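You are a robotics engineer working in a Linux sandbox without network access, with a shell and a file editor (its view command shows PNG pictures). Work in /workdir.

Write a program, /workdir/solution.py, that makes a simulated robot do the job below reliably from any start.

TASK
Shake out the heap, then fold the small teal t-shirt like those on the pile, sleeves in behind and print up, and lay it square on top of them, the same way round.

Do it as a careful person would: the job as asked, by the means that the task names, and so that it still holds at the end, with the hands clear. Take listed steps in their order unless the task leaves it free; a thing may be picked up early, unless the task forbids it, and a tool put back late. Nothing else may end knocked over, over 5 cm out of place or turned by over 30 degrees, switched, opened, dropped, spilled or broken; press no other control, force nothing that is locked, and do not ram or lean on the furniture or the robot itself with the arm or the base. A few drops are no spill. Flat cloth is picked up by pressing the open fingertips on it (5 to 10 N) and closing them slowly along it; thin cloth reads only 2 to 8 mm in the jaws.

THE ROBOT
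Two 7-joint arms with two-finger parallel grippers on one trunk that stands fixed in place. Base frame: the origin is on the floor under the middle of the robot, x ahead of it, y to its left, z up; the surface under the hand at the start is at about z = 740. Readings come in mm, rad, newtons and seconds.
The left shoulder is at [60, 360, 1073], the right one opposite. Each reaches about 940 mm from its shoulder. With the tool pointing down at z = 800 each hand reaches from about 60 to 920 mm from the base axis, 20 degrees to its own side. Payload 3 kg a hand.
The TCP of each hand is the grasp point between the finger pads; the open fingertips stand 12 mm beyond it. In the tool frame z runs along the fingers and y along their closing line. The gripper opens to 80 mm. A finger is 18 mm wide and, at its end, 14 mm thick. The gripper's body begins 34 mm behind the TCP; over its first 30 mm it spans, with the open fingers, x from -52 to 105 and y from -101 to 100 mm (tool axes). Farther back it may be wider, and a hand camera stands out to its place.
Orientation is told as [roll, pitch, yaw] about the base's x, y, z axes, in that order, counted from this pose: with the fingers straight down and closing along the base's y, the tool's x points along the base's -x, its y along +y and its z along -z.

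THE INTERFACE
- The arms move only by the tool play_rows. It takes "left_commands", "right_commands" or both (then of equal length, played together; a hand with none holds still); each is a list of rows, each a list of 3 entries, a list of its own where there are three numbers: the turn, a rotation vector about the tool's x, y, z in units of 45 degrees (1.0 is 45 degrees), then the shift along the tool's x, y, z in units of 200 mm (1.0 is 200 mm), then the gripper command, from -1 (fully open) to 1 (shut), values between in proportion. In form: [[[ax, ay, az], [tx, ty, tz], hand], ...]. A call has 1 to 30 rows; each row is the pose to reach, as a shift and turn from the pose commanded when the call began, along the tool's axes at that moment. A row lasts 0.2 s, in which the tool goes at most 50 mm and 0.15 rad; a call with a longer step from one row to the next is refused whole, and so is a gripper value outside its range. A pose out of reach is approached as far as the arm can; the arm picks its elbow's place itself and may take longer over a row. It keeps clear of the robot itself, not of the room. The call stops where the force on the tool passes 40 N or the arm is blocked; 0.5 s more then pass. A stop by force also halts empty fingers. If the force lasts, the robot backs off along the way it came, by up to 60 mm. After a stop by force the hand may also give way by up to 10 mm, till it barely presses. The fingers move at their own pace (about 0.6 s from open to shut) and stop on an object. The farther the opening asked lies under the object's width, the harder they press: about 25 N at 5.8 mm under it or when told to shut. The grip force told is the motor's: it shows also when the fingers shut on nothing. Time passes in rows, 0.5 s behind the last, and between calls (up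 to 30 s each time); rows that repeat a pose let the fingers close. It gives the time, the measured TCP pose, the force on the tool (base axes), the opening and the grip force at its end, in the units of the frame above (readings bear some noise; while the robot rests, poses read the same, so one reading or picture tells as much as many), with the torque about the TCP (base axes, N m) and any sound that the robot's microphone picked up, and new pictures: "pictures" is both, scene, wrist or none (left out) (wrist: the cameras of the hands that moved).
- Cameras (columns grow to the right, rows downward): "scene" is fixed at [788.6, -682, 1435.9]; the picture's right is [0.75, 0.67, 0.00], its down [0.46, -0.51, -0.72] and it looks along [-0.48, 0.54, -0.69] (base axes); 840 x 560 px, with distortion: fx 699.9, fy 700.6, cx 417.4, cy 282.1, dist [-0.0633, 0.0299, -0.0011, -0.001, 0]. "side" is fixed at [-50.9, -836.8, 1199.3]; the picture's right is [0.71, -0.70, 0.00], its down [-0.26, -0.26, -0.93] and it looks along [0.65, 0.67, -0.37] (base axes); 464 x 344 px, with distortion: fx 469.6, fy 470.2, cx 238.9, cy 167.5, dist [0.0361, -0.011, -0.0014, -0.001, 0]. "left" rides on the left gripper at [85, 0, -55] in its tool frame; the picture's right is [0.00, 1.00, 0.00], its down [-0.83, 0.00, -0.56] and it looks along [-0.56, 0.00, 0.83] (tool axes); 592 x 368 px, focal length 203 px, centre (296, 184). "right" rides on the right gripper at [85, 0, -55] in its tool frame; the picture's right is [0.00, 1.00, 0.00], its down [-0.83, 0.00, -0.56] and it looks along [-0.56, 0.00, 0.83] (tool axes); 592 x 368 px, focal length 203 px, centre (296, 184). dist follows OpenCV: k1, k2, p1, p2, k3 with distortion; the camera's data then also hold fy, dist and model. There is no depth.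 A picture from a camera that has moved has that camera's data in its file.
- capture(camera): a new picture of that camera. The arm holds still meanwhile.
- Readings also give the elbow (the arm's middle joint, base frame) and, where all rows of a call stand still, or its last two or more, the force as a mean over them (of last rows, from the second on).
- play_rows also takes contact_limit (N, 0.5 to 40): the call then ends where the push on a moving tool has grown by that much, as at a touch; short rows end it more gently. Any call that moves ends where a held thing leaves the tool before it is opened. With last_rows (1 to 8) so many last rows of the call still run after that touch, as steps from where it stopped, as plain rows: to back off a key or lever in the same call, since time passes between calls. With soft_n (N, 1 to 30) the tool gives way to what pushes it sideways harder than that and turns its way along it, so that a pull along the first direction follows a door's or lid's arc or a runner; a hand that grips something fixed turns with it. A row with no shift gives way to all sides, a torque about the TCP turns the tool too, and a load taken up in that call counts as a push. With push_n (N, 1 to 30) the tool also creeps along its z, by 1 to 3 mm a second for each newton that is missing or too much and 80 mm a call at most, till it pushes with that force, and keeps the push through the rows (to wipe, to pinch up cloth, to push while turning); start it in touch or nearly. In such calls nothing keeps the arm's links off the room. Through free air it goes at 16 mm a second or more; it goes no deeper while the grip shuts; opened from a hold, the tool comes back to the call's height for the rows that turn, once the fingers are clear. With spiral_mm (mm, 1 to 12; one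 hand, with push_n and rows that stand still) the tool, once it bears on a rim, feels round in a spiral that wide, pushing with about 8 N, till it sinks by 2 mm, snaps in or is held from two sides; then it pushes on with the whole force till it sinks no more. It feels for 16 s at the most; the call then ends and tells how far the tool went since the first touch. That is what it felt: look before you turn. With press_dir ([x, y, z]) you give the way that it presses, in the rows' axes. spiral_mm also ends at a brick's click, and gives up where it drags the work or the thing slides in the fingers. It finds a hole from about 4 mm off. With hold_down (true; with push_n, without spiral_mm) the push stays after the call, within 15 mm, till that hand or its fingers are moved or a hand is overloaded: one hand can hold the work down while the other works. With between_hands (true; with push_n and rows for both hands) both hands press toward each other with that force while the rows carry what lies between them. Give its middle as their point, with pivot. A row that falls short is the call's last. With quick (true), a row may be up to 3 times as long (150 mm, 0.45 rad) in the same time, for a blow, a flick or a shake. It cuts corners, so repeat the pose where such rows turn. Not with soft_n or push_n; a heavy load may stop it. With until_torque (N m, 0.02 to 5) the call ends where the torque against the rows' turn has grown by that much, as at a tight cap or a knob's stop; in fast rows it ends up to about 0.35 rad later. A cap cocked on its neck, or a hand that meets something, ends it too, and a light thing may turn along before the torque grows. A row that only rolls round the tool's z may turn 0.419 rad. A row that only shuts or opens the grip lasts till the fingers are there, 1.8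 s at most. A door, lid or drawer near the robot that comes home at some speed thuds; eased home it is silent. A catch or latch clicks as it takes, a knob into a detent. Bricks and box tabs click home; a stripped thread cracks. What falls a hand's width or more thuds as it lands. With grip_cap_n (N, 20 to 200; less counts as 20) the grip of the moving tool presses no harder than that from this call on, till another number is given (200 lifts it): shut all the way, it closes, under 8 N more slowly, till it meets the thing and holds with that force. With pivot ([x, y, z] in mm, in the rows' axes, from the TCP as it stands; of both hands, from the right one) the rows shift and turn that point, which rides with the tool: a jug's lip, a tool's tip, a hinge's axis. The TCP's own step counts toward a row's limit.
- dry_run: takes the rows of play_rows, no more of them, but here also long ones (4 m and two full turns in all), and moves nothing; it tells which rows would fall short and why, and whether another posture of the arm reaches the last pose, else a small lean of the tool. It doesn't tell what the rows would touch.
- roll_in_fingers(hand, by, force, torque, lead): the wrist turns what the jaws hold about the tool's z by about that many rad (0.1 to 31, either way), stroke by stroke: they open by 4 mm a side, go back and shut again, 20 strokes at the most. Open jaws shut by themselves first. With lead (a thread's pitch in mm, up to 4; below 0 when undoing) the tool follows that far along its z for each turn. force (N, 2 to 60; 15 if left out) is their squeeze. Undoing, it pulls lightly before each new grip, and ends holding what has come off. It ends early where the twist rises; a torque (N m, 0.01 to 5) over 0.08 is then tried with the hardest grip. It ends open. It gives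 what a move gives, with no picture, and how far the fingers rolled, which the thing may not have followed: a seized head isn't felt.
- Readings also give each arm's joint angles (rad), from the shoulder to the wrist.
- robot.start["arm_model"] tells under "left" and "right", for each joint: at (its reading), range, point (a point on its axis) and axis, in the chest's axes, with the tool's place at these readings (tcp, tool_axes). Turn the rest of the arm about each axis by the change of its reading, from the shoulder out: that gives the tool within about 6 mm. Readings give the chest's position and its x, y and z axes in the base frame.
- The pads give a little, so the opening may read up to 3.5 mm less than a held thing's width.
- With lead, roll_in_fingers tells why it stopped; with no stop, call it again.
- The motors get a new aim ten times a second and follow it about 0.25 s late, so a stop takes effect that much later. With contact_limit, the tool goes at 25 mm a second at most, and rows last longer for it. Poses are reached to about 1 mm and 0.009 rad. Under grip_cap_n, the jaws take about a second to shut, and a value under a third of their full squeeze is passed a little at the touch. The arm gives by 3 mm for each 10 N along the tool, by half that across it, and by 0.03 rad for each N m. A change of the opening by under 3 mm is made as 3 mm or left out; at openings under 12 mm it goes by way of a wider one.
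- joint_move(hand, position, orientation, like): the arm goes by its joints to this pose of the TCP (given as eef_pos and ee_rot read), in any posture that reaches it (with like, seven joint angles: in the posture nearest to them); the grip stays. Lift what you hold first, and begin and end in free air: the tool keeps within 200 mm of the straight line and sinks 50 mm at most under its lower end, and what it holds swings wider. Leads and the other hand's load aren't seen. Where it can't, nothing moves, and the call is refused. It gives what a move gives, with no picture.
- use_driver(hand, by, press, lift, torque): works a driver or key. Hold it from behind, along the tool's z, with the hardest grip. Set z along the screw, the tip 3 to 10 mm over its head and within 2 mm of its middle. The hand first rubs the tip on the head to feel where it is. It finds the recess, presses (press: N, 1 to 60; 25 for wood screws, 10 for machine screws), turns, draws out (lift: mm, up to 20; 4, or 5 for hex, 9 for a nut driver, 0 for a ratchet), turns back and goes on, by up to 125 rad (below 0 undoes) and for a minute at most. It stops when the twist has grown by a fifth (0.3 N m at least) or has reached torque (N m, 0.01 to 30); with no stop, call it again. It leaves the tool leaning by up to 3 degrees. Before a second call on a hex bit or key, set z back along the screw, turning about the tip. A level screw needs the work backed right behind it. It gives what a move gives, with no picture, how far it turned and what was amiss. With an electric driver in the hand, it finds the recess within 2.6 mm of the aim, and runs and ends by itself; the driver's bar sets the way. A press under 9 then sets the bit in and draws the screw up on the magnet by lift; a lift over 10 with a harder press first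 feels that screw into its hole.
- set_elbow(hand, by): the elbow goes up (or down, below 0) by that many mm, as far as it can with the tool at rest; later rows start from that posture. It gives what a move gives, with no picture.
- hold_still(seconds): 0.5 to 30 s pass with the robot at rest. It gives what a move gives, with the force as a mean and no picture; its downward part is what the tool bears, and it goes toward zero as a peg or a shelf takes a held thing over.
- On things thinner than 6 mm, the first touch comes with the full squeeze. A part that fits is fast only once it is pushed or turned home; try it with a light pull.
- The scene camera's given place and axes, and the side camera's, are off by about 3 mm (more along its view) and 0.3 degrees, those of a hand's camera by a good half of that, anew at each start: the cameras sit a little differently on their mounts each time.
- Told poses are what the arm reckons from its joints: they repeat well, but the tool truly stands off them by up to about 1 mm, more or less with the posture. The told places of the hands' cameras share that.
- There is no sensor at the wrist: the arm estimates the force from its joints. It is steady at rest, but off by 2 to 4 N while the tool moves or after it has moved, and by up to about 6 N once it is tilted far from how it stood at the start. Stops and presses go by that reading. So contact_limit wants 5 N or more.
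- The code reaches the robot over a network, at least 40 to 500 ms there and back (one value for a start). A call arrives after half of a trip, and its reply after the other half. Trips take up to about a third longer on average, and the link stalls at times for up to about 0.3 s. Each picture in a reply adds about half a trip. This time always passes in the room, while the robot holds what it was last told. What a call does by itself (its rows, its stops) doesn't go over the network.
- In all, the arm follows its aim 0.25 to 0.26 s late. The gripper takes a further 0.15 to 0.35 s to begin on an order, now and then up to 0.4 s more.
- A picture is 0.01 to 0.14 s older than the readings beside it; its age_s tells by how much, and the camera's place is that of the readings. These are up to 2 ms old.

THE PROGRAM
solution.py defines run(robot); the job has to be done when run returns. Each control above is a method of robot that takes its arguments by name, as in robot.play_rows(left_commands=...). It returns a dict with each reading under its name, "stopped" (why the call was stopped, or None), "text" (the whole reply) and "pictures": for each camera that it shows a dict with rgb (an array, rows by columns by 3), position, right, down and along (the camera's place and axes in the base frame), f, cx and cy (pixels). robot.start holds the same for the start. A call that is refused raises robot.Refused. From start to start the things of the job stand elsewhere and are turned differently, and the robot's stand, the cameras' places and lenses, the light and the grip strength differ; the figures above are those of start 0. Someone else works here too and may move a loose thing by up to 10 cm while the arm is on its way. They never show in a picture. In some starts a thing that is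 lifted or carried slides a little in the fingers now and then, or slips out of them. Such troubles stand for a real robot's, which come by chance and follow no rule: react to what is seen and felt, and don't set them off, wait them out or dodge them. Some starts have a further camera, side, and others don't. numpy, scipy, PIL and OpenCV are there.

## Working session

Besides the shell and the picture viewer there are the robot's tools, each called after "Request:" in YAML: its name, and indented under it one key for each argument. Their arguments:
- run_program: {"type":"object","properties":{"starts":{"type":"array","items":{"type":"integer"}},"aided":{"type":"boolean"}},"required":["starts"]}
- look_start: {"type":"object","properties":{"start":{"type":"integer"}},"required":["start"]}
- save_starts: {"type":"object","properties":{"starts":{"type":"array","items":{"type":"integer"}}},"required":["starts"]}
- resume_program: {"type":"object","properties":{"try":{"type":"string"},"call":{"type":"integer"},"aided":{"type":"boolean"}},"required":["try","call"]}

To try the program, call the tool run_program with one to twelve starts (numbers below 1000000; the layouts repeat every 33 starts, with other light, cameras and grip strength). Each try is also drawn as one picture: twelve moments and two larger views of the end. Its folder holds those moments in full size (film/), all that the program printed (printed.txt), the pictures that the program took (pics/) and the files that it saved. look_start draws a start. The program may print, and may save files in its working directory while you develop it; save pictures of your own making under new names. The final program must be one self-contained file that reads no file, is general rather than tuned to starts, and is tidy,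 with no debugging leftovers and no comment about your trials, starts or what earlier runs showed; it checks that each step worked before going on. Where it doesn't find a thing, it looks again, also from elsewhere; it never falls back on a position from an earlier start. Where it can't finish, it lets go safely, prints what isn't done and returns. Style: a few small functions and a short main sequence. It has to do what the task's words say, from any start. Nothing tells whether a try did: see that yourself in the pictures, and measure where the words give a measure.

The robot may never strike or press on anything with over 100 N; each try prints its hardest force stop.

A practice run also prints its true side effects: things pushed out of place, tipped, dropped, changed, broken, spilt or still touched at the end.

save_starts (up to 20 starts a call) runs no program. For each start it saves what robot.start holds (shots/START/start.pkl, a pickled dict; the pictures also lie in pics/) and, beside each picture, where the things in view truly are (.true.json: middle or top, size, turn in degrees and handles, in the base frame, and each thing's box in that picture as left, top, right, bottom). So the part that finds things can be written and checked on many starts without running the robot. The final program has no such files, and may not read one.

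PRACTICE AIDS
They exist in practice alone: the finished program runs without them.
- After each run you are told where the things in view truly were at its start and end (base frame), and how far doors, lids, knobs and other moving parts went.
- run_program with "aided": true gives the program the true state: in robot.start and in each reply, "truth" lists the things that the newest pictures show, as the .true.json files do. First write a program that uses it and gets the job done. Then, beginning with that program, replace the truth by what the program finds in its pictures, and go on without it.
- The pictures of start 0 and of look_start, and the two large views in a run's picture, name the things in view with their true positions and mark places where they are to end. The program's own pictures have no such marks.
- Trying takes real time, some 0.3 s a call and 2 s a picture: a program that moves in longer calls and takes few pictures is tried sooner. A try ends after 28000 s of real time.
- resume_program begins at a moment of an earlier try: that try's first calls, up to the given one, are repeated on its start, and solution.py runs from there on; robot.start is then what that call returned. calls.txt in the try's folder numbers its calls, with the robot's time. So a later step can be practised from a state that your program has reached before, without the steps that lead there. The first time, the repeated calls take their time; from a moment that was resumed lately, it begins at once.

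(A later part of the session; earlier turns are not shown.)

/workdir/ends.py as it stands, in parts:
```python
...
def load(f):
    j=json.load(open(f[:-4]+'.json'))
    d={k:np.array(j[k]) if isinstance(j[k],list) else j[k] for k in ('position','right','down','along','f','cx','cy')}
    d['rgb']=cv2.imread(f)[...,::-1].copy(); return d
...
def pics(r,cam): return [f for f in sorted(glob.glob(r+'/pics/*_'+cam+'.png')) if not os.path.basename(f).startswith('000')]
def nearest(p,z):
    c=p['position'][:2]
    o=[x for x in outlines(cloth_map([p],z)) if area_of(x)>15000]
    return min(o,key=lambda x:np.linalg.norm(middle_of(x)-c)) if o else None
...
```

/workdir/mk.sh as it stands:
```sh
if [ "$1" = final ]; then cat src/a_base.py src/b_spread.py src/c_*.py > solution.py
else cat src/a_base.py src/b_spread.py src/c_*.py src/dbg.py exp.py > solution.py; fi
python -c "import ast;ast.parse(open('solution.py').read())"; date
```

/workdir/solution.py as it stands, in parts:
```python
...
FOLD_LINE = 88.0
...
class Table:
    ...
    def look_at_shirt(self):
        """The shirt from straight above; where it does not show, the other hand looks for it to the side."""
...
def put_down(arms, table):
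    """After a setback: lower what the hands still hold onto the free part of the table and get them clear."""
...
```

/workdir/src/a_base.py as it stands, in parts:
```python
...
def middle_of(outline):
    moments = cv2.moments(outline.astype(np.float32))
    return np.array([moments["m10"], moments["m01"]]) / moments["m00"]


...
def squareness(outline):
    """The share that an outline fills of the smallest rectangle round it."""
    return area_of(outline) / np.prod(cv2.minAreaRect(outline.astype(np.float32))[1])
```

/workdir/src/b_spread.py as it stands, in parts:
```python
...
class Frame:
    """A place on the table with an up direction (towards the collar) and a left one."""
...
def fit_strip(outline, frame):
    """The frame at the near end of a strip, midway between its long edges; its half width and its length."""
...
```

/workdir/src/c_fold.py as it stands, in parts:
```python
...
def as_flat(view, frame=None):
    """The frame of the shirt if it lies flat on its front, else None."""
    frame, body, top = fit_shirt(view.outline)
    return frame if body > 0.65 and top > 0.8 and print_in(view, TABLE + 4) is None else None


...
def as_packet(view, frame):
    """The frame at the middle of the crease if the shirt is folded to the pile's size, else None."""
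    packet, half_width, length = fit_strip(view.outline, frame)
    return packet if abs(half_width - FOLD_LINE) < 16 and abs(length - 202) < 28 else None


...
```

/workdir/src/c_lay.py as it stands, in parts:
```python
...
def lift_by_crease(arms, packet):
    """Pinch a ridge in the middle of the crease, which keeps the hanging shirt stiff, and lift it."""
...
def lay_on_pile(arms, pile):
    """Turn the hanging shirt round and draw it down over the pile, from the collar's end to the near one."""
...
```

```bash
cd /workdir && cat src/b_spread.py
```

```text
def print_in(view, z):
    """The middle of the yellow moon of the print, if it shows inside the outline; else None."""
    inside = cv2.erode(cv2.morphologyEx(filled(view.outline), cv2.MORPH_CLOSE, disc(14)), disc(4))
    found = contours((from_above(view.picture, colour_lead(view.picture, 0, 2), z) > 0.1) & (inside > 0), 500)
    moons = [contour for contour in found if cv2.contourArea(contour) < 2500 and min(cv2.minAreaRect(contour)[1]) > 25]
    return middle_of(max(moons, key=cv2.contourArea)[:, 0] + MAP_ORIGIN) if moons else None


# ---------------------------------------------------------------- the shirt's shape

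class Frame:
    """A place on the table with an up direction (towards the collar) and a left one."""

    def __init__(self, origin, angle):
        self.origin, self.angle = np.asarray(origin, float), angle
        self.up, self.left = unit(angle), unit(angle + np.pi / 2)

    def place(self, points):
        return self.origin + np.asarray(points) @ [self.up, self.left]

    def local(self, points):
        return (np.asarray(points) - self.origin) @ np.transpose([self.up, self.left])


def edge_of(half):
    """Points about 5 mm apart all round a shape of which the left half is given."""
    corners = np.vstack([half, half[-2::-1] * [1, -1], half[:1]])
    return np.vstack([np.linspace(a, b, int(np.linalg.norm(b - a) / 5), endpoint=False)
                      for a, b in zip(corners, corners[1:])])


def settle(model, outline, frame):
    """Shift and turn the frame till the model's points lie on the outline; gives it and their distances."""
    tree = cKDTree(outline)
    for scale in np.geomspace(20, 4, 24):
        distance, index = tree.query(frame.place(model))
        weight = 1 / (1 + (distance / scale) ** 2) ** 2
        own, seen = (np.average(points, 0, weight) for points in (model, outline[index]))
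        spread = ((model - own) * weight[:, None]).T @ (outline[index] - seen)
        angle = np.arctan2(spread[0, 1] - spread[1, 0], spread[0, 0] + spread[1, 1])
        frame = Frame(seen - Frame([0, 0], angle).place(own), angle)
    return frame, tree.query(frame.place(model))[0]


def fit_shirt(outline):
    """The frame at the middle of the hem that fits best, and the shares of the body's and the top's edge that do."""
    edge, fits = edge_of(HALF_SHIRT), []
    for angle in (-0.4, 0, 0.4):
        frame = Frame(middle_of(outline), angle)
        hem = np.percentile(frame.local(outline)[:, 0], 8)
        fits.append(settle(edge, outline, Frame(frame.place([hem, 0]), angle)))
    frame, distance = max(fits, key=lambda fit: np.sum(fit[1] < 7))
    body, top = edge[:, 0] < 200, edge[:, 0] > 310
    return frame, np.mean(distance[body] < 12), np.mean(distance[top] < 18)


def fit_strip(outline, frame):
    """The frame at the near end of a strip, midway between its long edges; its half width and its length."""
    own = frame.local(outline)
    ups = np.linspace(own[:, 0].min() + 25, own[:, 0].max() - 45, 12)
    sides = np.array([np.percentile(own[np.abs(own[:, 0] - up) < 5, 1], [0, 100]) for up in ups])
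    slope, offset = np.polyfit(ups, sides.mean(1), 1)
    frame = Frame(frame.place([0, offset]), frame.angle + np.arctan(slope))
    own = frame.local(cv2.convexHull(outline.astype(np.float32))[:, 0])
    near = np.mean([own[np.argmin(own @ [1, slant]), 0] for slant in (-0.25, 0.25)])
    return Frame(frame.place([near, 0]), frame.angle), np.median(np.ptp(sides, axis=1)) / 2, own[:, 0].max() - near


def corner_of(outline, frame, near, way, radius=80):
    """The point of the outline that sticks out farthest that way, of those near a point of the frame."""
    own = frame.local(outline)
    own = own[np.linalg.norm(own - near, axis=1) < radius]
    if not len(own):
        raise Setback("a corner of the shirt is not where it should be")
    return own[np.argmax(own @ way)]


def reach_out(outline, frame, side, up):
    """How far out the outline reaches on that side, at that distance up from the hem."""
    own = frame.local(outline)
    return (side * own[np.abs(own[:, 0] - up) < 9, 1]).max(initial=0)


def far_ends(outline):
    """Spots just inside the two tips of an outline that lie farthest apart from left to right."""
    hull = cv2.convexHull(outline.astype(np.float32))[:, 0]
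    between = hull[:, None] - hull[None]
    score = np.linalg.norm(between, axis=2) + np.interp(area_of(outline), [50000, 80000], [0.15, 0.5]) * between[..., 1]
    inside = np.argwhere(filled(outline))[:, ::-1] + MAP_ORIGIN
    tips = hull[list(np.unravel_index(np.argmax(score), score.shape))]
    return {hand: inside[np.linalg.norm(inside - tip, axis=1) < 34].mean(0) for hand, tip in zip(HANDS, tips)}


# ---------------------------------------------------------------- finding things

class Table:
    """What is known of the table: its near edge, the pile, and where the shirt was last seen."""

    def __init__(self, arms):
        self.arms = arms
        arms.park("right")
        self.front = table_front(arms.look_down("left", [370, 130]))
        self.hem = self.front + np.interp(self.front, [230, 280, 350, 520], [50, 35, 35, 15])
        arms.park("left")
        spot, pictures = np.array([self.front + 200, -380.0]), []
        for shift in ([0, 0], [0, 130], [-110, 0], [110, 0], [0, 260]):
            pictures.append(arms.look_down("right", spot + shift))
            cloth = cloth_map(pictures[-2:], TABLE + 30)
            cores = outlines(cv2.morphologyEx(cloth, cv2.MORPH_OPEN, disc(35)))
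            if len(pictures) > 1 and len(cores) == 2:
                heap, self.pile = sorted(cores, key=lambda core: area_of(core) * squareness(core))
                self.shirt_at = middle_of(heap)
                patches = cv2.connectedComponents(cv2.dilate(cloth, disc(6)))[1]
                self.heap_touches_pile = value_at(patches, self.shirt_at) == value_at(patches, middle_of(self.pile))
                arms.lane = min(max(0.0, self.pile[:, 1].max() + 325), self.pile[:, 1].max() + 540)
                return
            if cores:
                spot = np.mean([middle_of(core) for core in cores], 0)
        raise Setback("the heap and the pile were not found")

    def shirt_in(self, pictures):
        """The outline of the loose shirt, or None."""
        pile = cv2.dilate(filled(cv2.boxPoints(cv2.minAreaRect(self.pile.astype(np.float32)))), disc(25))
        found = outlines(cv2.morphologyEx(cloth_map(pictures) & (1 - pile), cv2.MORPH_OPEN, disc(2)))
        found = [outline for outline in found if area_of(outline) > 12000]
        if not found:
            return None
        outline = min(found, key=lambda outline: np.linalg.norm(middle_of(outline) - self.shirt_at))
        self.shirt_at = middle_of(outline)
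        return outline

    def look_at_shirt(self):
        """The shirt from straight above; where it does not show, the other hand looks for it to the side."""
        spot = self.shirt_at
        for hand in HANDS * 2:
            self.arms.park(OTHER[hand])
            picture = self.arms.look_down(hand, spot)
            outline = self.shirt_in([picture])
            if outline is not None and np.linalg.norm(self.shirt_at - spot) < 110:
                return View(outline, picture)
            spot = self.shirt_at - [0, SIDE[hand] * 200 * (outline is None)]
        raise Setback("the shirt was not found")

    def look_at_pile(self, z):
        """The pile from straight above, its outline taken at the height z."""
        self.arms.park("left")
        spot = middle_of(self.pile)
        for _ in range(3):
            picture = self.arms.look_down("right", spot, 1020)
            found = [outline for outline in outlines(cloth_map([picture], z)) if area_of(outline) > 20000]
            if not found:
                spot = spot + [-60, 60]
                continue
            outline = min(found, key=lambda outline: np.linalg.norm(middle_of(outline) - spot))
            if np.linalg.norm(middle_of(outline) - spot) < 45:
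                return View(outline, picture)
            spot = middle_of(outline)
        raise Setback("the pile was not found")


# ---------------------------------------------------------------- taking hold and letting go

def abreast(hand, across=np.pi / 2, lean=0.0, tip=0.0):
    """Axes for two hands side by side along the heading across: cameras and lean outward, fingers tipped ahead."""
    return tool_axes(roll=SIDE[hand] * tip, pitch=-lean, yaw=across - np.pi * (hand == "left"))


def come_down(arms, holds):
    """Lower open fingers; the height in each hand's Aim is that of its lowest fingertip."""
    lowest = {}
    for hand, (at, axes, gap) in holds.items():
        axes = within_reach(hand, at + [0, 0, 12], axes)
        lowest[hand] = Aim(at + [0, 0, tip_drop(axes, gap)], axes, gap)
    arms.move(*({hand: aim._replace(at=aim.at + [0, 0, height]) for hand, aim in lowest.items()}
                for height in (45, 18, 7, 3, 0, 0)))


def take_hold(arms, holds, press=None, thickest=12.0):
    """Pinch the cloth, pressing on it if asked; a hand that gets none, or too much, tries again."""
    for _ in range(3):
        come_down(arms, holds)
        close = {hand: Aim(gap=0.0) for hand in holds}
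        if press:
            arms.move({hand: Aim() for hand in holds}, {}, {}, close, {}, push_n=press)
        else:
            arms.move(close, {})
        too_deep = [hand for hand in holds if arms.reply["stopped"] or arms.grip(hand) > thickest]
        holds = {hand: aim._replace(at=aim.at + [0, 0, 1.5], gap=aim.gap - 4) if hand in too_deep else
                 aim._replace(at=aim.at - [0, 0, 2], gap=aim.gap + 6)
                 for hand, aim in holds.items() if hand in too_deep or not holding(arms, hand)}
        if not holds:
            return
        arms.move({hand: Aim(gap=aim.gap) for hand, aim in holds.items()}, {}, rise(arms, holds, 45))
    raise Setback("the fingers do not get a good hold of the cloth")


def holding(arms, hand):
    return arms.aim[hand].gap == 0 and arms.grip(hand) > 0.7


def check_hold(arms, hands):
    for hand in hands:
        if not holding(arms, hand):
            raise Setback(f"the cloth slipped out of the {hand} hand")


def rise(arms, hands, height):
    return {hand: Aim(arms.aim[hand].at + [0, 0, height]) for hand in hands}


def swing_over(arms, goals, arch):
    """Carry what the hands hold to their goals in an arch whose height is that share of its length."""
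    starts = dict(arms.aim)
    ways = {hand: goal.at - starts[hand].at for hand, goal in goals.items()}
    count = int(max(map(np.linalg.norm, ways.values())) / 40) + 4
    stages = [{hand: Aim(starts[hand].at + ways[hand] * (1 - np.cos(angle)) / 2
                         + [0, 0, arch * np.linalg.norm(ways[hand]) * np.sin(angle)],
                         partway(starts[hand].axes, goal.axes, angle / np.pi))
               for hand, goal in goals.items()} for angle in np.linspace(0, np.pi, count + 1)[1:]]
    arms.move(*stages, {})
    if not all(holding(arms, hand) for hand in goals):
        # What is still held goes to the nearer end of the arch.
        done = np.argmin([np.linalg.norm(stage["left"].at - arms.aim["left"].at) for stage in stages])
        arms.move(*(stages[done:] if done >= count / 2 else stages[done::-1]))


def let_go(arms, onward, hands=HANDS):
    """Loosen the fingers and open them as they slide on, so that they neither drag the cloth nor push it back."""
    starts = {hand: arms.aim[hand].at for hand in hands}
    arms.move({hand: Aim(gap=13.0) for hand in hands},
              *({hand: Aim(at + at_height(onward * distance, up), gap=24.0) for hand, at in starts.items()}
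                for distance, up in ((6, 0), (11, 3), (13, 8))))
    for hand in sorted(hands, key=lambda hand: -starts[hand][0]):
        arms.back_off(hand, TABLE + 115)


def put_down(arms, table):
    """After a setback: lower what the hands still hold onto the free part of the table and get them clear."""
    held = [hand for hand in HANDS if holding(arms, hand)]
    for hand in sorted(set(HANDS) - set(held), key=lambda hand: -arms.aim[hand].at[0]):
        arms.move({hand: Aim(gap=max(arms.aim[hand].gap, 24.0))})
        arms.park(hand)
    if held:
        middle = np.mean([arms.aim[hand].at for hand in held], 0)
        if middle[2] > TABLE + 60:
            table.shirt_at = np.array([table.front + 200, arms.lane])
            arms.move(*({hand: Aim(arms.aim[hand].at - middle + at_height(table.shirt_at + [ahead, 0], z)) for hand in held}
                        for ahead, z in ((-60, middle[2]), (110, TABLE + 30))))
        let_go(arms, unit(0), held)


# ---------------------------------------------------------------- shaking out

def holds_at_ends(arms, table):
    """Bring the hands over the two far ends of the heap, making sure that it still lies there."""
    for _ in range(4):
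        for hand in ("right", "left"):
            spot = table.shirt_at + [-20, SIDE[hand] * 190]
            arms.travel(hand, at_height(spot, 930), abreast(hand, lean=0.15))
        pictures = [arms.picture(hand) for hand in HANDS]
        outline = table.shirt_in(pictures)
        if outline is None:
            table.look_at_shirt()
            continue
        ends = far_ends(outline)
        # The near end is taken by its outer half, so that the far finger stays clear of the folds beside it.
        near = min(ends, key=lambda hand: ends[hand][0])
        holds = {hand: Aim(at_height(end - [10 * (hand == near), 0], TABLE + 6),
                           abreast(hand, lean=0.1 + SIDE[hand] * 0.18), 25.0) for hand, end in ends.items()}
        arms.move({hand: Aim(at_height(aim.at, 850), aim.axes) for hand, aim in holds.items()}, {})
        again = table.shirt_in(pictures + [arms.picture(hand) for hand in HANDS])
        if again is not None and all(value_at(filled(again), end) for end in ends.values()):
            return holds
        arms.move(rise(arms, HANDS, 90))
    raise Setback("the heap does not lie still")


def bear_down(arms, hand, force):
    """Lower the hand in small steps till it presses with that force."""
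    for _ in range(12):
        if arms.reply[hand + "_contact_force"][2] > force:
            return
        arms.move(rise(arms, [hand], -2), {}, {})
    raise Setback("the hand finds nothing to press on")


def pull_clear(arms, table):
    """Free a heap that may be caught in the pile: draw it up while the right hand holds the pile down, and lay it aside."""
    holds = holds_at_ends(arms, table)
    take_hold(arms, {"left": holds["left"]}, press=6, thickest=5.0)
    edge = table.pile[np.argmin(np.linalg.norm(table.pile - holds["right"].at[:2], axis=1))]
    spot = edge + 24 * unit(heading(middle_of(table.pile) - edge))
    arms.move({"right": Aim(at_height(spot, 850), abreast("right", lean=0.15), 24.0)},
              {"right": Aim(at_height(spot, PILE_TOP + 25))})
    arms.move({"right": Aim(at_height(spot, TABLE + 25))}, contact_limit=7)
    for at in np.linspace(arms.aim["left"].at, at_height(edge + [-60, 270], TABLE + 590), 24)[1:]:
        bear_down(arms, "right", 13)
        arms.move({"left": Aim(at)}, step=10)
        if at[2] > TABLE + 500 and arms.reply["left_contact_force"][2] > -5:
            break
    arms.move(rise(arms, ["right"], 120))
    arms.move(*({"left": Aim(at_height(edge + [-60, aside], TABLE + up))} for aside, up in ((230, 450), (330, 385), (650, 25))), step=35)
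    let_go(arms, unit(np.pi / 2), ["left"])
    table.shirt_at, table.heap_touches_pile = edge + [-60, 440], False


def pair(x, y, z, span, tip=0.0):
    """A stage with the hands side by side, span apart."""
    return {hand: Aim(np.array([x, y + SIDE[hand] * span / 2, z]), abreast(hand, tip=tip)) for hand in HANDS}


def farthest_x(y, span):
    """How far ahead both hands reach when they stand side by side."""
    return SHOULDER["left"][0] + np.sqrt(850 ** 2 - (SHOULDER["left"][1] - span / 2 + abs(y)) ** 2)


def span_of(arms):
    return np.linalg.norm(arms.aim["left"].at - arms.aim["right"].at)


def shake(arms):
    check_hold(arms, HANDS)
    arms.move(*(rise(arms, HANDS, height) for height in (0, 80, -20, 80, -20, 0)), step=140, quick=True)
    check_hold(arms, HANDS)


def shake_out(arms, table):
    """Lift the shirt by two ends, pull it taut, shake it and lay it out away from the robot."""
    if table.heap_touches_pile:
        pull_clear(arms, table)
    take_hold(arms, holds_at_ends(arms, table), press=6, thickest=5.0)
    end = min(table.front + 410, 865)
    x, y, wider = end - 350, arms.lane, np.clip(370 - span_of(arms), -20, 40)
    arms.move(*({hand: Aim(arms.aim[hand].at + [0, 85 + SIDE[hand] * wider * share, up]) for hand in HANDS}
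                for share, up in ((1 / 8, 10), (1 / 2, 160))), pair(x, y, 1110, np.clip(span_of(arms), 270, 380)), {})
    check_hold(arms, HANDS)
    arms.move(pair(x, y, 1110, 430), contact_limit=7)
    span = span_of(arms) - 20 * bool(arms.reply["stopped"])
    arms.move(pair(x, y, 1110, span))
    shake(arms)
    # The hem meets the table at a slant, so that it trails and does not curl under.
    arms.move(pair(x, y, TABLE + 335, span), {}, pair(x + 115, y, TABLE + 268, span), pair(end, y, TABLE + 26, span), {}, step=35)
    let_go(arms, unit(0))
    table.shirt_at = np.array([end - 110, y])


def draw_out_by_hem(arms, table, view, frame):
    """Raise the shirt by the corners of its hem, so that its shoulders fall open, and draw it towards the robot."""
    holds = {}
    for hand in HANDS:
        mirror = np.array([1, SIDE[hand]])
        corner = corner_of(view.outline, frame, HEM_CORNER * mirror, [-1, 1] * mirror) + [6, -10] * mirror
        holds[hand] = Aim(at_height(frame.place(corner), TABLE + 0.5), abreast(hand, frame.angle + np.pi / 2, 0.1), 34.0)
    arms.approach(holds)
    take_hold(arms, holds)
    x, y, span = frame.origin[0], arms.lane, span_of(arms) + 10
    length = frame.local(view.outline)[:, 0].max()
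    if x - table.hem > 45 and length < 320:
        # With room for a pull, the shoulders and sleeves can stay on the table and unroll there.
        short = max(x + length + 5 - farthest_x(y, span), 0)
        arms.move(pair(x + 65, y, TABLE + 75, span),
                  pair(x + length + 5 - short, y, TABLE + np.sqrt(297 ** 2 - short ** 2), span), {}, {}, {}, step=35)
        check_hold(arms, HANDS)
        arms.move(pair(x + length - 70 - short, y, TABLE + 272, span), pair(x + 40, y, TABLE + 95, span),
                  pair(x - 30, y, TABLE + 30, span, 0.15), step=35)
    else:
        far = min(table.hem + 385, farthest_x(y, span))
        arms.move(pair(x + 100, y, TABLE + 150, span), pair(table.hem + 220, y, TABLE + 425, span), {})
        shake(arms)
        arms.move(pair(far, y, TABLE + 410, span), {}, {}, pair(far, y, TABLE + 388, span), step=40)
    arms.move(pair(table.hem + 10, y, TABLE + 20, span, 0.25), {}, step=35)
    check_hold(arms, HANDS)
    let_go(arms, -unit(0))
    table.shirt_at = np.array([table.hem + 190, y])


def smooth_shoulders(arms, frame):
    """Pull out the pleat that the fallen-over top leaves: set the fingertips on either side of it and spread them."""
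    spots = {hand: Aim(at_height(frame.place([279, SIDE[hand] * 75]), TABLE + 4),
                       abreast(hand, frame.angle + np.pi / 2, lean=0.25), 54.0) for hand in HANDS}
    arms.approach(spots)
    come_down(arms, spots)
    arms.move({hand: Aim() for hand in HANDS}, {}, {},
              *({hand: Aim(arms.aim[hand].at + at_height(frame.up * (gap - 54) / 2, 0), gap=gap) for hand in HANDS}
                for gap in (61.0, 68.0, 74.0, OPEN)), {}, {}, push_n=6)
    arms.move(rise(arms, HANDS, 40))


def spread_out(arms, table):
    """Get the shirt to lie flat on its front with the collar away from the robot."""
    shake_out(arms, table)
    for tries_left in (3, 2, 1, 0):
        view = table.look_at_shirt()
        frame, body, top = fit_shirt(view.outline)
        length = frame.local(view.outline)[:, 0].max()
        if body > 0.65 and top > 0.8 and (length > 376 or tries_left < 2):
            return view, frame
        if body < 0.6 or not tries_left:
            break
        if length > 340 and tries_left > 1:
            smooth_shoulders(arms, frame)
        else:
            draw_out_by_hem(arms, table, view, frame)
    raise Setback("the shirt does not lie flat")
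```

```bash
cd /workdir && cat src/c_fold.py src/c_lay.py; cat ends.py
```

```text
# ---------------------------------------------------------------- folding

def fold_side(arms, table, view, frame, own_hand):
    """Lay the sleeve and the hem's corner of one side over onto the back, together."""
    side, other = SIDE[own_hand], OTHER[own_hand]
    mirror = np.array([1, side])
    sleeve = np.array([283, side * (reach_out(view.outline, frame, side, 283) - 14)])
    corner = corner_of(view.outline, frame, HEM_CORNER * mirror, [-0.4, 0.9] * mirror) + [14, -8] * mirror
    far = other if reach_to(other, frame.place(sleeve)) < 790 else own_hand
    # The pinch draws a shirt that still lies open a little towards that side.
    holds, goals, slide = {}, {}, 14 * (own_hand == "left")
    for hand, start, height in ((far, sleeve, 32), (OTHER[far], corner, 24)):
        end = frame.place([start[0], side * (np.interp(abs(start[1]), [120, 135, 168, 216], [55, 43, 36, -13]) + slide)])
        short = max(0.0, reach_to(hand, end) - 855)
        end += short * unit(heading(SHOULDER[hand] - end))
        # A hand at long reach leans, and needs its camera on the rising side; one under the other arm ducks.
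        flip = Rotation.from_rotvec([0, 0, np.pi * (reach_to(hand, end) > 810)]).as_matrix()
        duck = float(hand == other != far)
        before, after = (tool_axes(side * roll, -0.35 * duck, frame.angle) @ flip for roll in (-0.06, 0.3 + 0.15 * duck))
        holds[hand] = Aim(at_height(frame.place(start), TABLE + 0.5), before, 34.0)
        goals[hand] = Aim(at_height(end, TABLE + height + 5 * duck + min(short, 12)), after)
    arms.approach(holds)
    take_hold(arms, holds)
    swing_over(arms, goals, 0.38)
    let_go(arms, -side * frame.left)


def press_side_folds(arms, strip, half_width):
    """Set the long creases by pressing the open fingertips on them."""
    spots = [{hand: Aim(at_height(strip.place([up, SIDE[hand] * max(half_width - 11, 74)]), TABLE + height),
                        abreast(hand, strip.angle + np.pi / 2, lean=0.25), 34.0) for hand in HANDS}
             for up, height in ((325, 20), (235, 20), (145, 18), (55, 18))]
    spots = [spot for spot in spots if all(reach_to(hand, aim.at) < 820 for hand, aim in spot.items())]
    arms.approach(spots[0], 840)
    arms.move(*({hand: aim._replace(at=aim.at + [0, 0, height]) for hand, aim in spot.items()}
                for spot in spots for height in (40, 16, 6, 2, 0, 40)))


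def fold_in_half(arms, table, view, frame):
    """Lay the hem over onto the collar."""
    strip, half_width, length = fit_strip(view.outline, frame)
    press_side_folds(arms, strip, half_width)
    across, holds = strip.angle + np.pi / 2, {}
    for hand in HANDS:
        up, out = corner_of(view.outline, strip, [0, SIDE[hand] * half_width], [-1, SIDE[hand]], 50)
        spot = strip.place([up + 8, SIDE[hand] * max(abs(out) - 12, CLOSEST / 2)])
        holds[hand] = Aim(at_height(spot, TABLE + 1.5), abreast(hand, across, 0.28, 0.06), 36.0)
    take_hold(arms, holds)
    back = np.clip(strip.place([length, 0])[0] - 790, 0, 140)
    if back > 10:
        arms.move(*({hand: Aim(arms.aim[hand].at + at_height(-strip.up * distance, 14)) for hand in HANDS}
                    for distance in (0, back)), {}, step=25)
        strip = Frame(strip.place([-back, 0]), strip.angle)
    span = span_of(arms) + 6
    swing_over(arms, {hand: Aim(at_height(strip.place([length - 15, SIDE[hand] * span / 2]), TABLE + 36),
                                abreast(hand, across, 0.28, -0.4)) for hand in HANDS}, 0.32)
    let_go(arms, strip.up)
    table.shirt_at = strip.place([285, 0])


def as_flat(view, frame=None):
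    """The frame of the shirt if it lies flat on its front, else None."""
    frame, body, top = fit_shirt(view.outline)
    return frame if body > 0.65 and top > 0.8 and print_in(view, TABLE + 4) is None else None


def with_sides_in(view, frame, hands):
    """The frame of the shirt if the sides of these hands are folded in and the rest lies flat, else None."""
    edge = edge_of(HALF_SHIRT)
    for hand in hands:
        edge = edge[SIDE[hand] * edge[:, 1] < FOLD_LINE - 12]
    frame, distance = settle(edge, view.outline, frame)
    widths = np.array([[reach_out(view.outline, frame, SIDE[hand], up) for up in range(20, 340, 75)] for hand in hands])
    return frame if np.abs(widths - FOLD_LINE).max() < 30 and np.mean(distance < 15) > 0.6 else None


def as_packet(view, frame):
    """The frame at the middle of the crease if the shirt is folded to the pile's size, else None."""
    packet, half_width, length = fit_strip(view.outline, frame)
    return packet if abs(half_width - FOLD_LINE) < 16 and abs(length - 202) < 28 else None


def fold(arms, table, view, frame):
    """Make the three folds, each again if it left the shirt as it was; gives the frame at the last crease."""
    steps = partial(fold_side, own_hand="left"), partial(fold_side, own_hand="right"), fold_in_half
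    shapes = as_flat, partial(with_sides_in, hands=["left"]), partial(with_sides_in, hands=HANDS), as_packet
    for step, before, after in zip(steps, shapes, shapes[1:]):
        for tries_left in (2, 1, 0):
            try:
                step(arms, table, view, frame)
            except Setback:
                put_down(arms, table)
            view = table.look_at_shirt()
            folded = after(view, frame)
            frame = folded or before(view, frame)
            if folded:
                break
            if not (frame and tries_left):
                raise Setback("the shirt is not folded neatly")
    return frame


# ---------------------------------------------------------------- onto the pile

def find_pile(table):
    """The frame at the centre of the pile, and the place of its print in it, which is away from the collar."""
    view = table.look_at_pile(PILE_TOP - 8)
    middle, moon = middle_of(view.outline), print_in(view, PILE_TOP)
    if moon is None:
        raise Setback("the print on the pile does not show")
    table.pile = view.outline
    pile = settle(edge_of(HALF_FOLDED), view.outline, Frame(middle, heading(middle - moon) + 0.15))[0]
    return pile, pile.local(moon)


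def lift_by_crease(arms, packet):
    """Pinch a ridge in the middle of the crease, which keeps the hanging shirt stiff, and lift it."""
    spot, axes = packet.place([22, 0]), tool_axes(yaw=packet.angle + np.pi / 2)
    arms.travel("right", at_height(spot, 880), axes)
    take_hold(arms, {"right": Aim(at_height(spot, TABLE + 7), axes, 66.0)}, press=10)
    arms.move(*({"right": Aim(at_height(packet.place([along, 0]), TABLE + up))}
                for along, up in ((30, 60), (50, 105), (82, 140), (115, 262))), {})
    check_hold(arms, ["right"])


def lay_on_pile(arms, pile):
    """Turn the hanging shirt round and draw it down over the pile, from the collar's end to the near one."""
    # The thicker the ridge in the fingers, the more of the shirt unrolls beyond them when they open.
    end = np.interp(arms.grip("right"), [5, 6.7, 7.6, 9.8, 10.6], [-62, -57, -47, -47, -34])
    start = pile.place([end + 167, 3])
    yaw = max(pile.angle - np.pi / 2, heading(start - SHOULDER["right"]) - 2.04)
    now = arms.aim["right"]
    halfway = Aim(at_height((now.at[:2] + start) / 2, PILE_TOP + 220), tool_axes(yaw=(tool_angles(now.axes)[2] + yaw) / 2))
    arms.move({"right": halfway}, {"right": Aim(at_height(start, PILE_TOP + 205), tool_axes(yaw=yaw))}, {}, {})
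    check_hold(arms, ["right"])
    arms.move(*({"right": Aim(at_height(start - pile.up * 167 * np.sin(angle), PILE_TOP + 27 + 130 * np.cos(angle)),
                              tool_axes(roll=0.5 * np.sin(angle), yaw=yaw))}
                for angle in np.linspace(0, np.pi / 2, 7)), {}, step=25)
    now = arms.aim["right"]
    arms.move({"right": Aim(now.at + [0, 0, 3], gap=30.0)}, {}, {}, {}, {}, {},
              *({"right": Aim(now.at - now.axes[:, 2] * distance)} for distance in (25, 90)), step=25)


def pat_flat(arms, pile):
    """Pat the shirt down all over with the open fingertips."""
    axes = tool_axes(yaw=pile.angle)
    arms.travel("right", at_height(pile.place([-72, 40]), PILE_TOP + 110), axes)
    for spot in pile.place([[-72, 40], [-72, -40], [-25, -40], [-25, 40], [22, 40], [22, -40], [64, -38], [64, 38]]):
        arms.move(rise(arms, ["right"], max(PILE_TOP + 70 - arms.aim["right"].at[2], 0)),
                  {"right": Aim(at_height(spot, PILE_TOP + 70), axes, 40.0)}, {"right": Aim(at_height(spot, PILE_TOP + 41))})
        arms.move({"right": Aim(at_height(spot, PILE_TOP + 5))}, contact_limit=10)


def slide_on_pile(arms, pile, shift):
    """Draw the shirt along by its leading edge with a light press of the fingertips."""
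    spot = 50 * unit(heading(shift))
    arms.travel("right", at_height(pile.place(spot), PILE_TOP + 110), tool_axes(yaw=pile.angle))
    arms.move({"right": Aim(at_height(pile.place(spot), PILE_TOP + 50), gap=50.0)})
    arms.move({"right": Aim(at_height(pile.place(spot), PILE_TOP + 5))}, contact_limit=6)
    arms.move({"right": Aim(at_height(pile.place(spot + shift), arms.aim["right"].at[2]))}, {}, step=5)


def square_up(arms, table, pile, moon_below):
    """See that the shirt's edges and print lie over those of the pile, and slide it there if they do not."""
    for tries_left in (2, 1, 0):
        view = table.look_at_pile(PILE_TOP + 10)
        moon = print_in(view, PILE_TOP + 20)
        if moon is None:
            break
        miss = pile.local(moon) - moon_below - 3
        overhang = np.abs(pile.local(view.outline)).max(0) - np.abs(HALF_FOLDED).max(0)
        if np.abs(miss).max() > 15 and tries_left:
            slide_on_pile(arms, pile, np.clip(-miss, -25, 25))
        elif max(*np.abs(miss), *overhang) < 25:
            return
        else:
            break
    raise Setback("the shirt does not lie square on the pile")


# ---------------------------------------------------------------- the job

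def fold_onto_pile(arms, table):
    """Shake out, fold and lay down, from the beginning again after a setback; gives what find_pile gave."""
    for tries_left in (2, 1, 0):
        try:
            packet = fold(arms, table, *spread_out(arms, table))
            pile, moon = find_pile(table)
            lift_by_crease(arms, packet)
            lay_on_pile(arms, pile)
            return pile, moon
        except Setback:
            put_down(arms, table)
            if not tries_left:
                raise


def withdraw(arms):
    for hand in HANDS:
        try:
            arms.move({hand: Aim(gap=max(arms.aim[hand].gap, 24.0))}, {}, {})
            arms.park(hand)
        except (Setback, arms.robot.Refused) as trouble:
            print(f"The {hand} hand is not parked: {trouble}.")


def run(robot):
    arms = Arms(robot)
    try:
        table = Table(arms)
        pile, moon = fold_onto_pile(arms, table)
        pat_flat(arms, pile)
        square_up(arms, table, pile, moon)
    except (Setback, robot.Refused) as trouble:
        print(f"Not done: the shirt is not neatly folded on the pile, as {trouble}.")
    withdraw(arms)
import sys,glob,json,os
exec(open('/workdir/src/a_base.py').read()+open('/workdir/src/b_spread.py').read()+open('/workdir/src/c_fold.py').read())
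def load(f):
    j=json.load(open(f[:-4]+'.json'))
    d={k:np.array(j[k]) if isinstance(j[k],list) else j[k] for k in ('position','right','down','along','f','cx','cy')}
    d['rgb']=cv2.imread(f)[...,::-1].copy(); return d
def top(p,lines,c,r,z,text):
    im=from_above(p,np.clip(p['rgb'][...,::-1]*1.25,0,255).astype(np.uint8),z)
    cols=[(0,255,255),(0,0,255),(255,0,255)]
    for i,l in enumerate(lines): cv2.polylines(im,[np.int32(np.round(l-MAP_ORIGIN))],True,cols[i%3],1)
    x,y=(np.array(c)-MAP_ORIGIN).astype(int)
    im=cv2.copyMakeBorder(im,r,r,r,r,0)[y:y+2*r,x:x+2*r]
    im=np.ascontiguousarray(im.transpose(1,0,2)[::-1,::-1]); cv2.putText(im,text,(3,14),0,0.5,(0,0,0),3); cv2.putText(im,text,(3,14),0,0.5,(255,255,255),1); return im
def grid(ims,cols):
    ims=ims+[np.zeros_like(ims[0])]*(-len(ims)%cols)
    return np.vstack([np.hstack(ims[i:i+cols]) for i in range(0,len(ims),cols)])
def pics(r,cam): return [f for f in sorted(glob.glob(r+'/pics/*_'+cam+'.png')) if not os.path.basename(f).startswith('000')]
def nearest(p,z):
    c=p['position'][:2]
    o=[x for x in outlines(cloth_map([p],z)) if area_of(x)>15000]
    return min(o,key=lambda x:np.linalg.norm(middle_of(x)-c)) if o else None
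if __name__=='__main__':
  if sys.argv[1]=='steps':
    ims=[]
    for r in sys.argv[2:]:
        for f in pics('runs/'+r,'left')[1:]:
            p=load(f)
            if p['position'][2]<1100: continue
            o=nearest(p,744)
            if o is not None: ims.append(cv2.resize(top(p,[],middle_of(o),270,744,r[-4:]+' '+os.path.basename(f)[:3]),(250,250),interpolation=cv2.INTER_AREA))
    cv2.imwrite('tmp/a.png',grid(ims,5)); sys.exit()
  ims=[]
  for r in sorted(glob.glob('runs/'+sys.argv[1]+'_start*')):
    s=r.split('start')[-1]
    ps=[p for p in map(load,pics(r,'right')) if 1050<p['position'][2]<1125]
    if len(ps)<2: print(s,'no end'); continue
    o=nearest(ps[0],PILE_TOP-8); m=print_in(View(o,ps[0]),PILE_TOP); mid=middle_of(o)
    pile=settle(edge_of(HALF_FOLDED),o,Frame(mid,heading(mid-m)+0.15))[0]
    e=nearest(ps[-1],PILE_TOP+10); me=print_in(View(e,ps[-1]),PILE_TOP+20); own=pile.local(e)
    L=sum(load(f)['position'][2]>1100 for f in pics(r,'left')[1:])
    print(s,int(s)%33,'looks',L,len(ps),'ext',own.min(0).round(),own.max(0).round(),'moon',me is not None and (pile.local(me)-pile.local(m)).round())
    ims.append(top(ps[-1],[pile.place(edge_of(HALF_FOLDED))],pile.origin,135,PILE_TOP+10,s))
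  cv2.imwrite('tmp/a.png',grid(ims,4))
```

```bash
cd /workdir && ls runs | tail -20 && cat src/dbg.py && cat exp.py && python ends.py 092
```

```text
090_start300
090_start301
090_start302
090_start303
090_start304
090_start305
090_start306
090_start307
090_start308
090_start309
090_start310
090_start311
091_start307
092_start400
092_start401
092_start402
092_start403
092_start404
092_start405
092_start406


# ---- dev only
import pickle, traceback
class Spy:
    def __init__(s,r): s.r=r; s.start=r.start; s.Refused=r.Refused; s.n=0; s.t=0
    def __getattr__(s,k):
        f=getattr(s.r,k)
        def g(**a):
            o=f(**a); s.n+=1; s.t=o.get('t',s.t)
            if o.get('stopped') and 'as was asked' not in o['stopped']: print('  [%d] STOP'%s.n,o['stopped'][:110])
            for kk,v in o.items():
                if 'reach' in kk or 'short' in kk: print('  [%d]'%s.n,kk,str(v)[:200])
            if k=='capture' and o.get('truth'):
                t=o['truth']; t=t.get('things') if isinstance(t,dict) else t
                for x in t:
                    if x['name'].startswith('small') and (x['lies_open'],x['top_z'])!=s.__dict__.get('lo'): s.lo=(x['lies_open'],x['top_z']); print('[%d] z%d'%(s.n,x['top_z']),end=' ')
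            return o
        return g
_k=[0]
def show(picture,tag,lines=(),pts=(),c=None,r=280,z=744):
    im=from_above(picture,np.clip(picture['rgb'][...,::-1]*1.25,0,255).astype(np.uint8),z)
    cols=[(0,0,255),(0,255,255),(255,0,255)]
    for i,l in enumerate(lines): cv2.polylines(im,[np.int32(np.round(l-MAP_ORIGIN))],True,cols[i%3],1)
    for p in pts: cv2.circle(im,tuple(int(v) for v in np.round(p[:2]-MAP_ORIGIN)),3,(0,128,255),-1)
    if c is None: c=middle_of(lines[0])
    x,y=(np.array(c)-MAP_ORIGIN).astype(int)
    im=cv2.copyMakeBorder(im,r,r,r,r,0)[y:y+2*r,x:x+2*r]
    _k[0]+=1; cv2.imwrite('d%02d_%s.jpg'%(_k[0],tag),np.ascontiguousarray(im.transpose(1,0,2)[::-1,::-1]))

import os
START=int(os.getcwd().split('start')[-1]) if 'start' in os.getcwd() else 0
def guarded(f):
    def run(robot):
        robot=Spy(robot)
        try: f(robot)
        except Exception as e:
            tb=traceback.extract_tb(e.__traceback__); print('FAIL',repr(e)[:200],[t.name for t in tb][2:],'call',robot.n)
    return run

import inspect
_run=run
FAULT={400:('shake',0.5,'right'),401:('swing_over',0.3,'left'),402:('swing_over',0.7,'right'),403:('draw_out_by_hem',0.7,'left'),404:('lift_by_crease',0.3,'right'),405:('half',0.35,'left'),406:('half',0.75,'right')}
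_S=Setback
class Setback(Exception):
    def __init__(s,m): super().__init__(m); print('setback',m[:90],[f.function for f in inspect.stack()[1:5]])
@guarded
def run(robot):
    name,share,hand=FAULT[START]; real=robot.r.play_rows; done=[]
    class R:
        start=robot.start; Refused=robot.Refused
        def __getattr__(s,k): return getattr(robot,k)
        def play_rows(s,**a):
            st=[f.function for f in inspect.stack()[1:5]]
            hit=(st[1]==name) or (name=='half' and st[1:3]==['swing_over','fold_in_half'])
            rows=a.get(hand+'_commands')
            if hit and not done and rows and rows[0][2]==1:
                done.append(1); k=int(len(rows)*share); print('FAULT',name,k,len(rows),robot.n)
                for r in rows[k:k+3]: r[2]=0.5
                o=robot.play_rows(**a); print(o['stopped'],o[hand+'_gripper_width']); return o
            return robot.play_rows(**a)
    _run(R())
400 4 looks 6 2 ext [-89. -97.] [96. 83.] moon [12.  5.]
401 5 looks 7 3 ext [ -89. -101.] [100. 100.] moon [ 9. 17.]
402 6 looks 5 2 ext [-113.  -95.] [89. 96.] moon [-8.  9.]
403 7 looks 7 2 ext [-107. -101.] [96. 81.] moon [4. 2.]
404 no end
405 9 looks 5 2 ext [-94. -95.] [140. 106.] moon False
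406 10 looks 5 2 ext [-105.  -99.] [98. 87.] moon [8. 0.]
```

View /workdir/tmp/a.png

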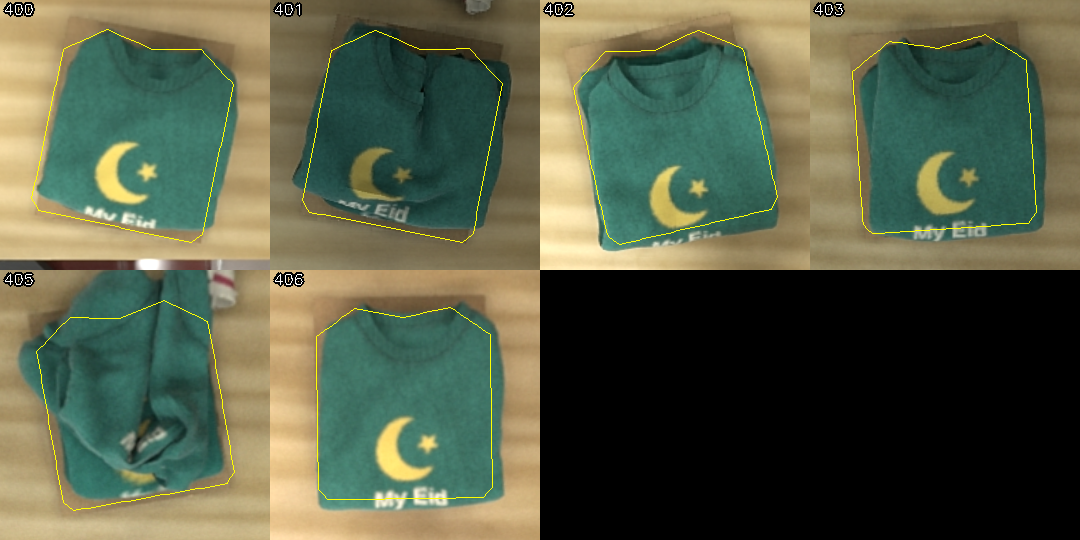

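```bash
cd /workdir && cat runs/092_start404/printed.txt | head -30; cat runs/092_start405/printed.txt | head -30; python ends.py steps 092_start404 092_start405; cp tmp/a.png tmp/b.png; python ends.py 092 >/dev/null
```

```text
FAULT lift_by_crease 2 9 91
None 0.0
setback the cloth slipped out of the right hand ['check_hold', 'lift_by_crease', 'fold_onto_pile', 'run']
setback the shirt does not lie flat ['spread_out', 'fold_onto_pile', 'run', 'run']
setback the shirt does not lie flat ['spread_out', 'fold_onto_pile', 'run', 'run']
Not done: the shirt is not neatly folded on the pile, as the shirt does not lie flat.
FAULT half 4 14 76
None 0.0
setback the shirt does not lie square on the pile ['square_up', 'run', 'run', 'run']
Not done: the shirt is not neatly folded on the pile, as the shirt does not lie square on the pile.
```

View /workdir/tmp/b.png

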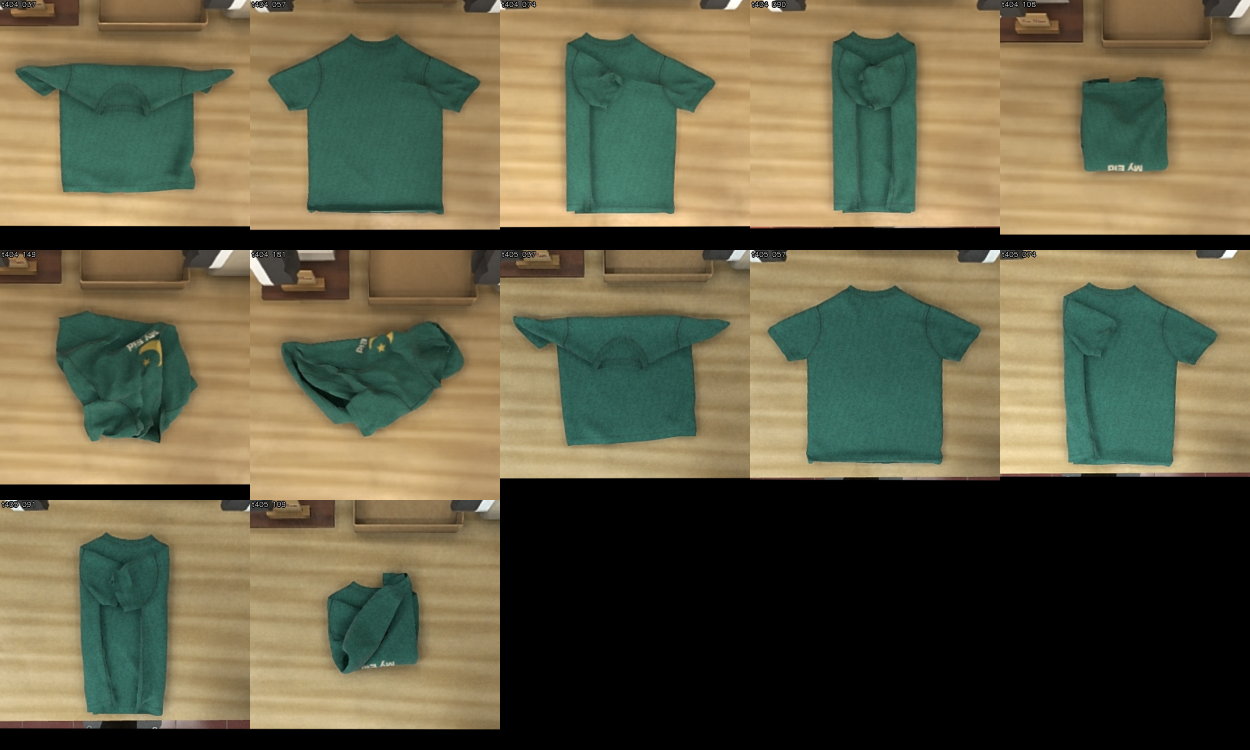

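```bash
cd /workdir && cat > tmp/sq.py <<'E'
import sys; sys.argv=['x']
__name__='m'
exec(open('/workdir/ends.py').read())
out=[]
for r in sorted(glob.glob('runs/08[0-9]_start*')+glob.glob('runs/09[0-9]_start*')):
    fs=[f for f in pics(r,'left')[1:] if load(f)['position'][2]>1100]
    if not fs: continue
    o=nearest(load(fs[-1]),744)
    if o is None: continue
    try: fr,hw,L=fit_strip(o,Frame(middle_of(o),0))
    except Exception as e: print(r,e); continue
    if abs(hw-88)<16 and abs(L-202)<28: out.append((round(squareness(o),3),r[5:],round(hw),round(L)))
out.sort(); print(len(out)); print(out[:10]); print(out[-3:])
E
python tmp/sq.py
```

```text
27
[(np.float64(0.824), '092_start405', 96, 206), (np.float64(0.884), '090_start301', 92, 195), (np.float64(0.894), '092_start400', 94, 199), (np.float64(0.899), '083_start172', 87, 199), (np.float64(0.904), '092_start403', 94, 193), (np.float64(0.905), '092_start402', 92, 201), (np.float64(0.907), '090_start310', 88, 193), (np.float64(0.908), '083_start185', 90, 196), (np.float64(0.908), '092_start401', 98, 196), (np.float64(0.909), '083_start187', 90, 201)]
[(np.float64(0.942), '088_start146', 89, 195), (np.float64(0.944), '090_start311', 88, 201), (np.float64(0.946), '083_start186', 94, 214)]
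```

```bash
cd /workdir && python - <<'E'
import re
p='src/c_fold.py'; s=open(p).read()
s=s.replace('''    return packet if abs(half_width - FOLD_LINE) < 16 and abs(length - 202) < 28 else None
''','''    sized = abs(half_width - FOLD_LINE) < 16 and abs(length - 202) < 28
    return packet if sized and squareness(view.outline) > 0.84 else None
''')
s=s.replace("def as_flat(view, frame=None):","def as_flat(view, frame):")
open(p,'w').write(s)
p='src/c_lay.py'; s=open(p).read()
s=s.replace('''def pat_flat(arms, pile):''','''def carry_to_pile(arms, table, packet, pile):
    """Bring the folded shirt over; if it slips and still lies folded, take it up again."""
    for tries_left in (2, 1, 0):
        try:
            lift_by_crease(arms, packet)
            lay_on_pile(arms, pile)
            return
        except Setback:
            put_down(arms, table)
            packet = as_packet(table.look_at_shirt(), packet)
            if not (packet and tries_left):
                raise


def pat_flat(arms, pile):''')
s=s.replace('''            lift_by_crease(arms, packet)
            lay_on_pile(arms, pile)
            return pile, moon
''','''            carry_to_pile(arms, table, packet, pile)
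            return pile, moon
''')
open(p,'w').write(s)
E
grep -n "HEM_CORNER\|ARMPIT\|CUFF\|SLEEVE_TIP\|SHOULDER_SEAM\|COLLAR_TIP\|NAPE" src/*.py | cut -c1-150; sh mk.sh final; awk 'length>120{print FILENAME": "FNR": "length}' solution.py; python -m pyflakes solution.py 2>&1 | head
```

```text
src/a_base.py:26:HEM_CORNER, ARMPIT, CUFF, SLEEVE_TIP, SHOULDER_SEAM, COLLAR_TIP, NAPE = HALF_SHIRT = np.array(
src/b_spread.py:354:        corner = corner_of(view.outline, frame, HEM_CORNER * mirror, [-1, 1] * mirror) + [6, -10] * mirror
src/c_fold.py:10:    corner = corner_of(view.outline, frame, HEM_CORNER * mirror, [-0.4, 0.9] * mirror) + [14, -8] * mirror
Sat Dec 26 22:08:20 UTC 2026
solution.py: 550: 124
solution.py: 591: 124
solution.py: 605: 137
solution.py: 645: 130
solution.py: 656: 121
solution.py: 722: 121
solution.py: 728: 121
solution.py: 843: 123
solution.py: 874: 125
python3.13: No module named pyflakes
```

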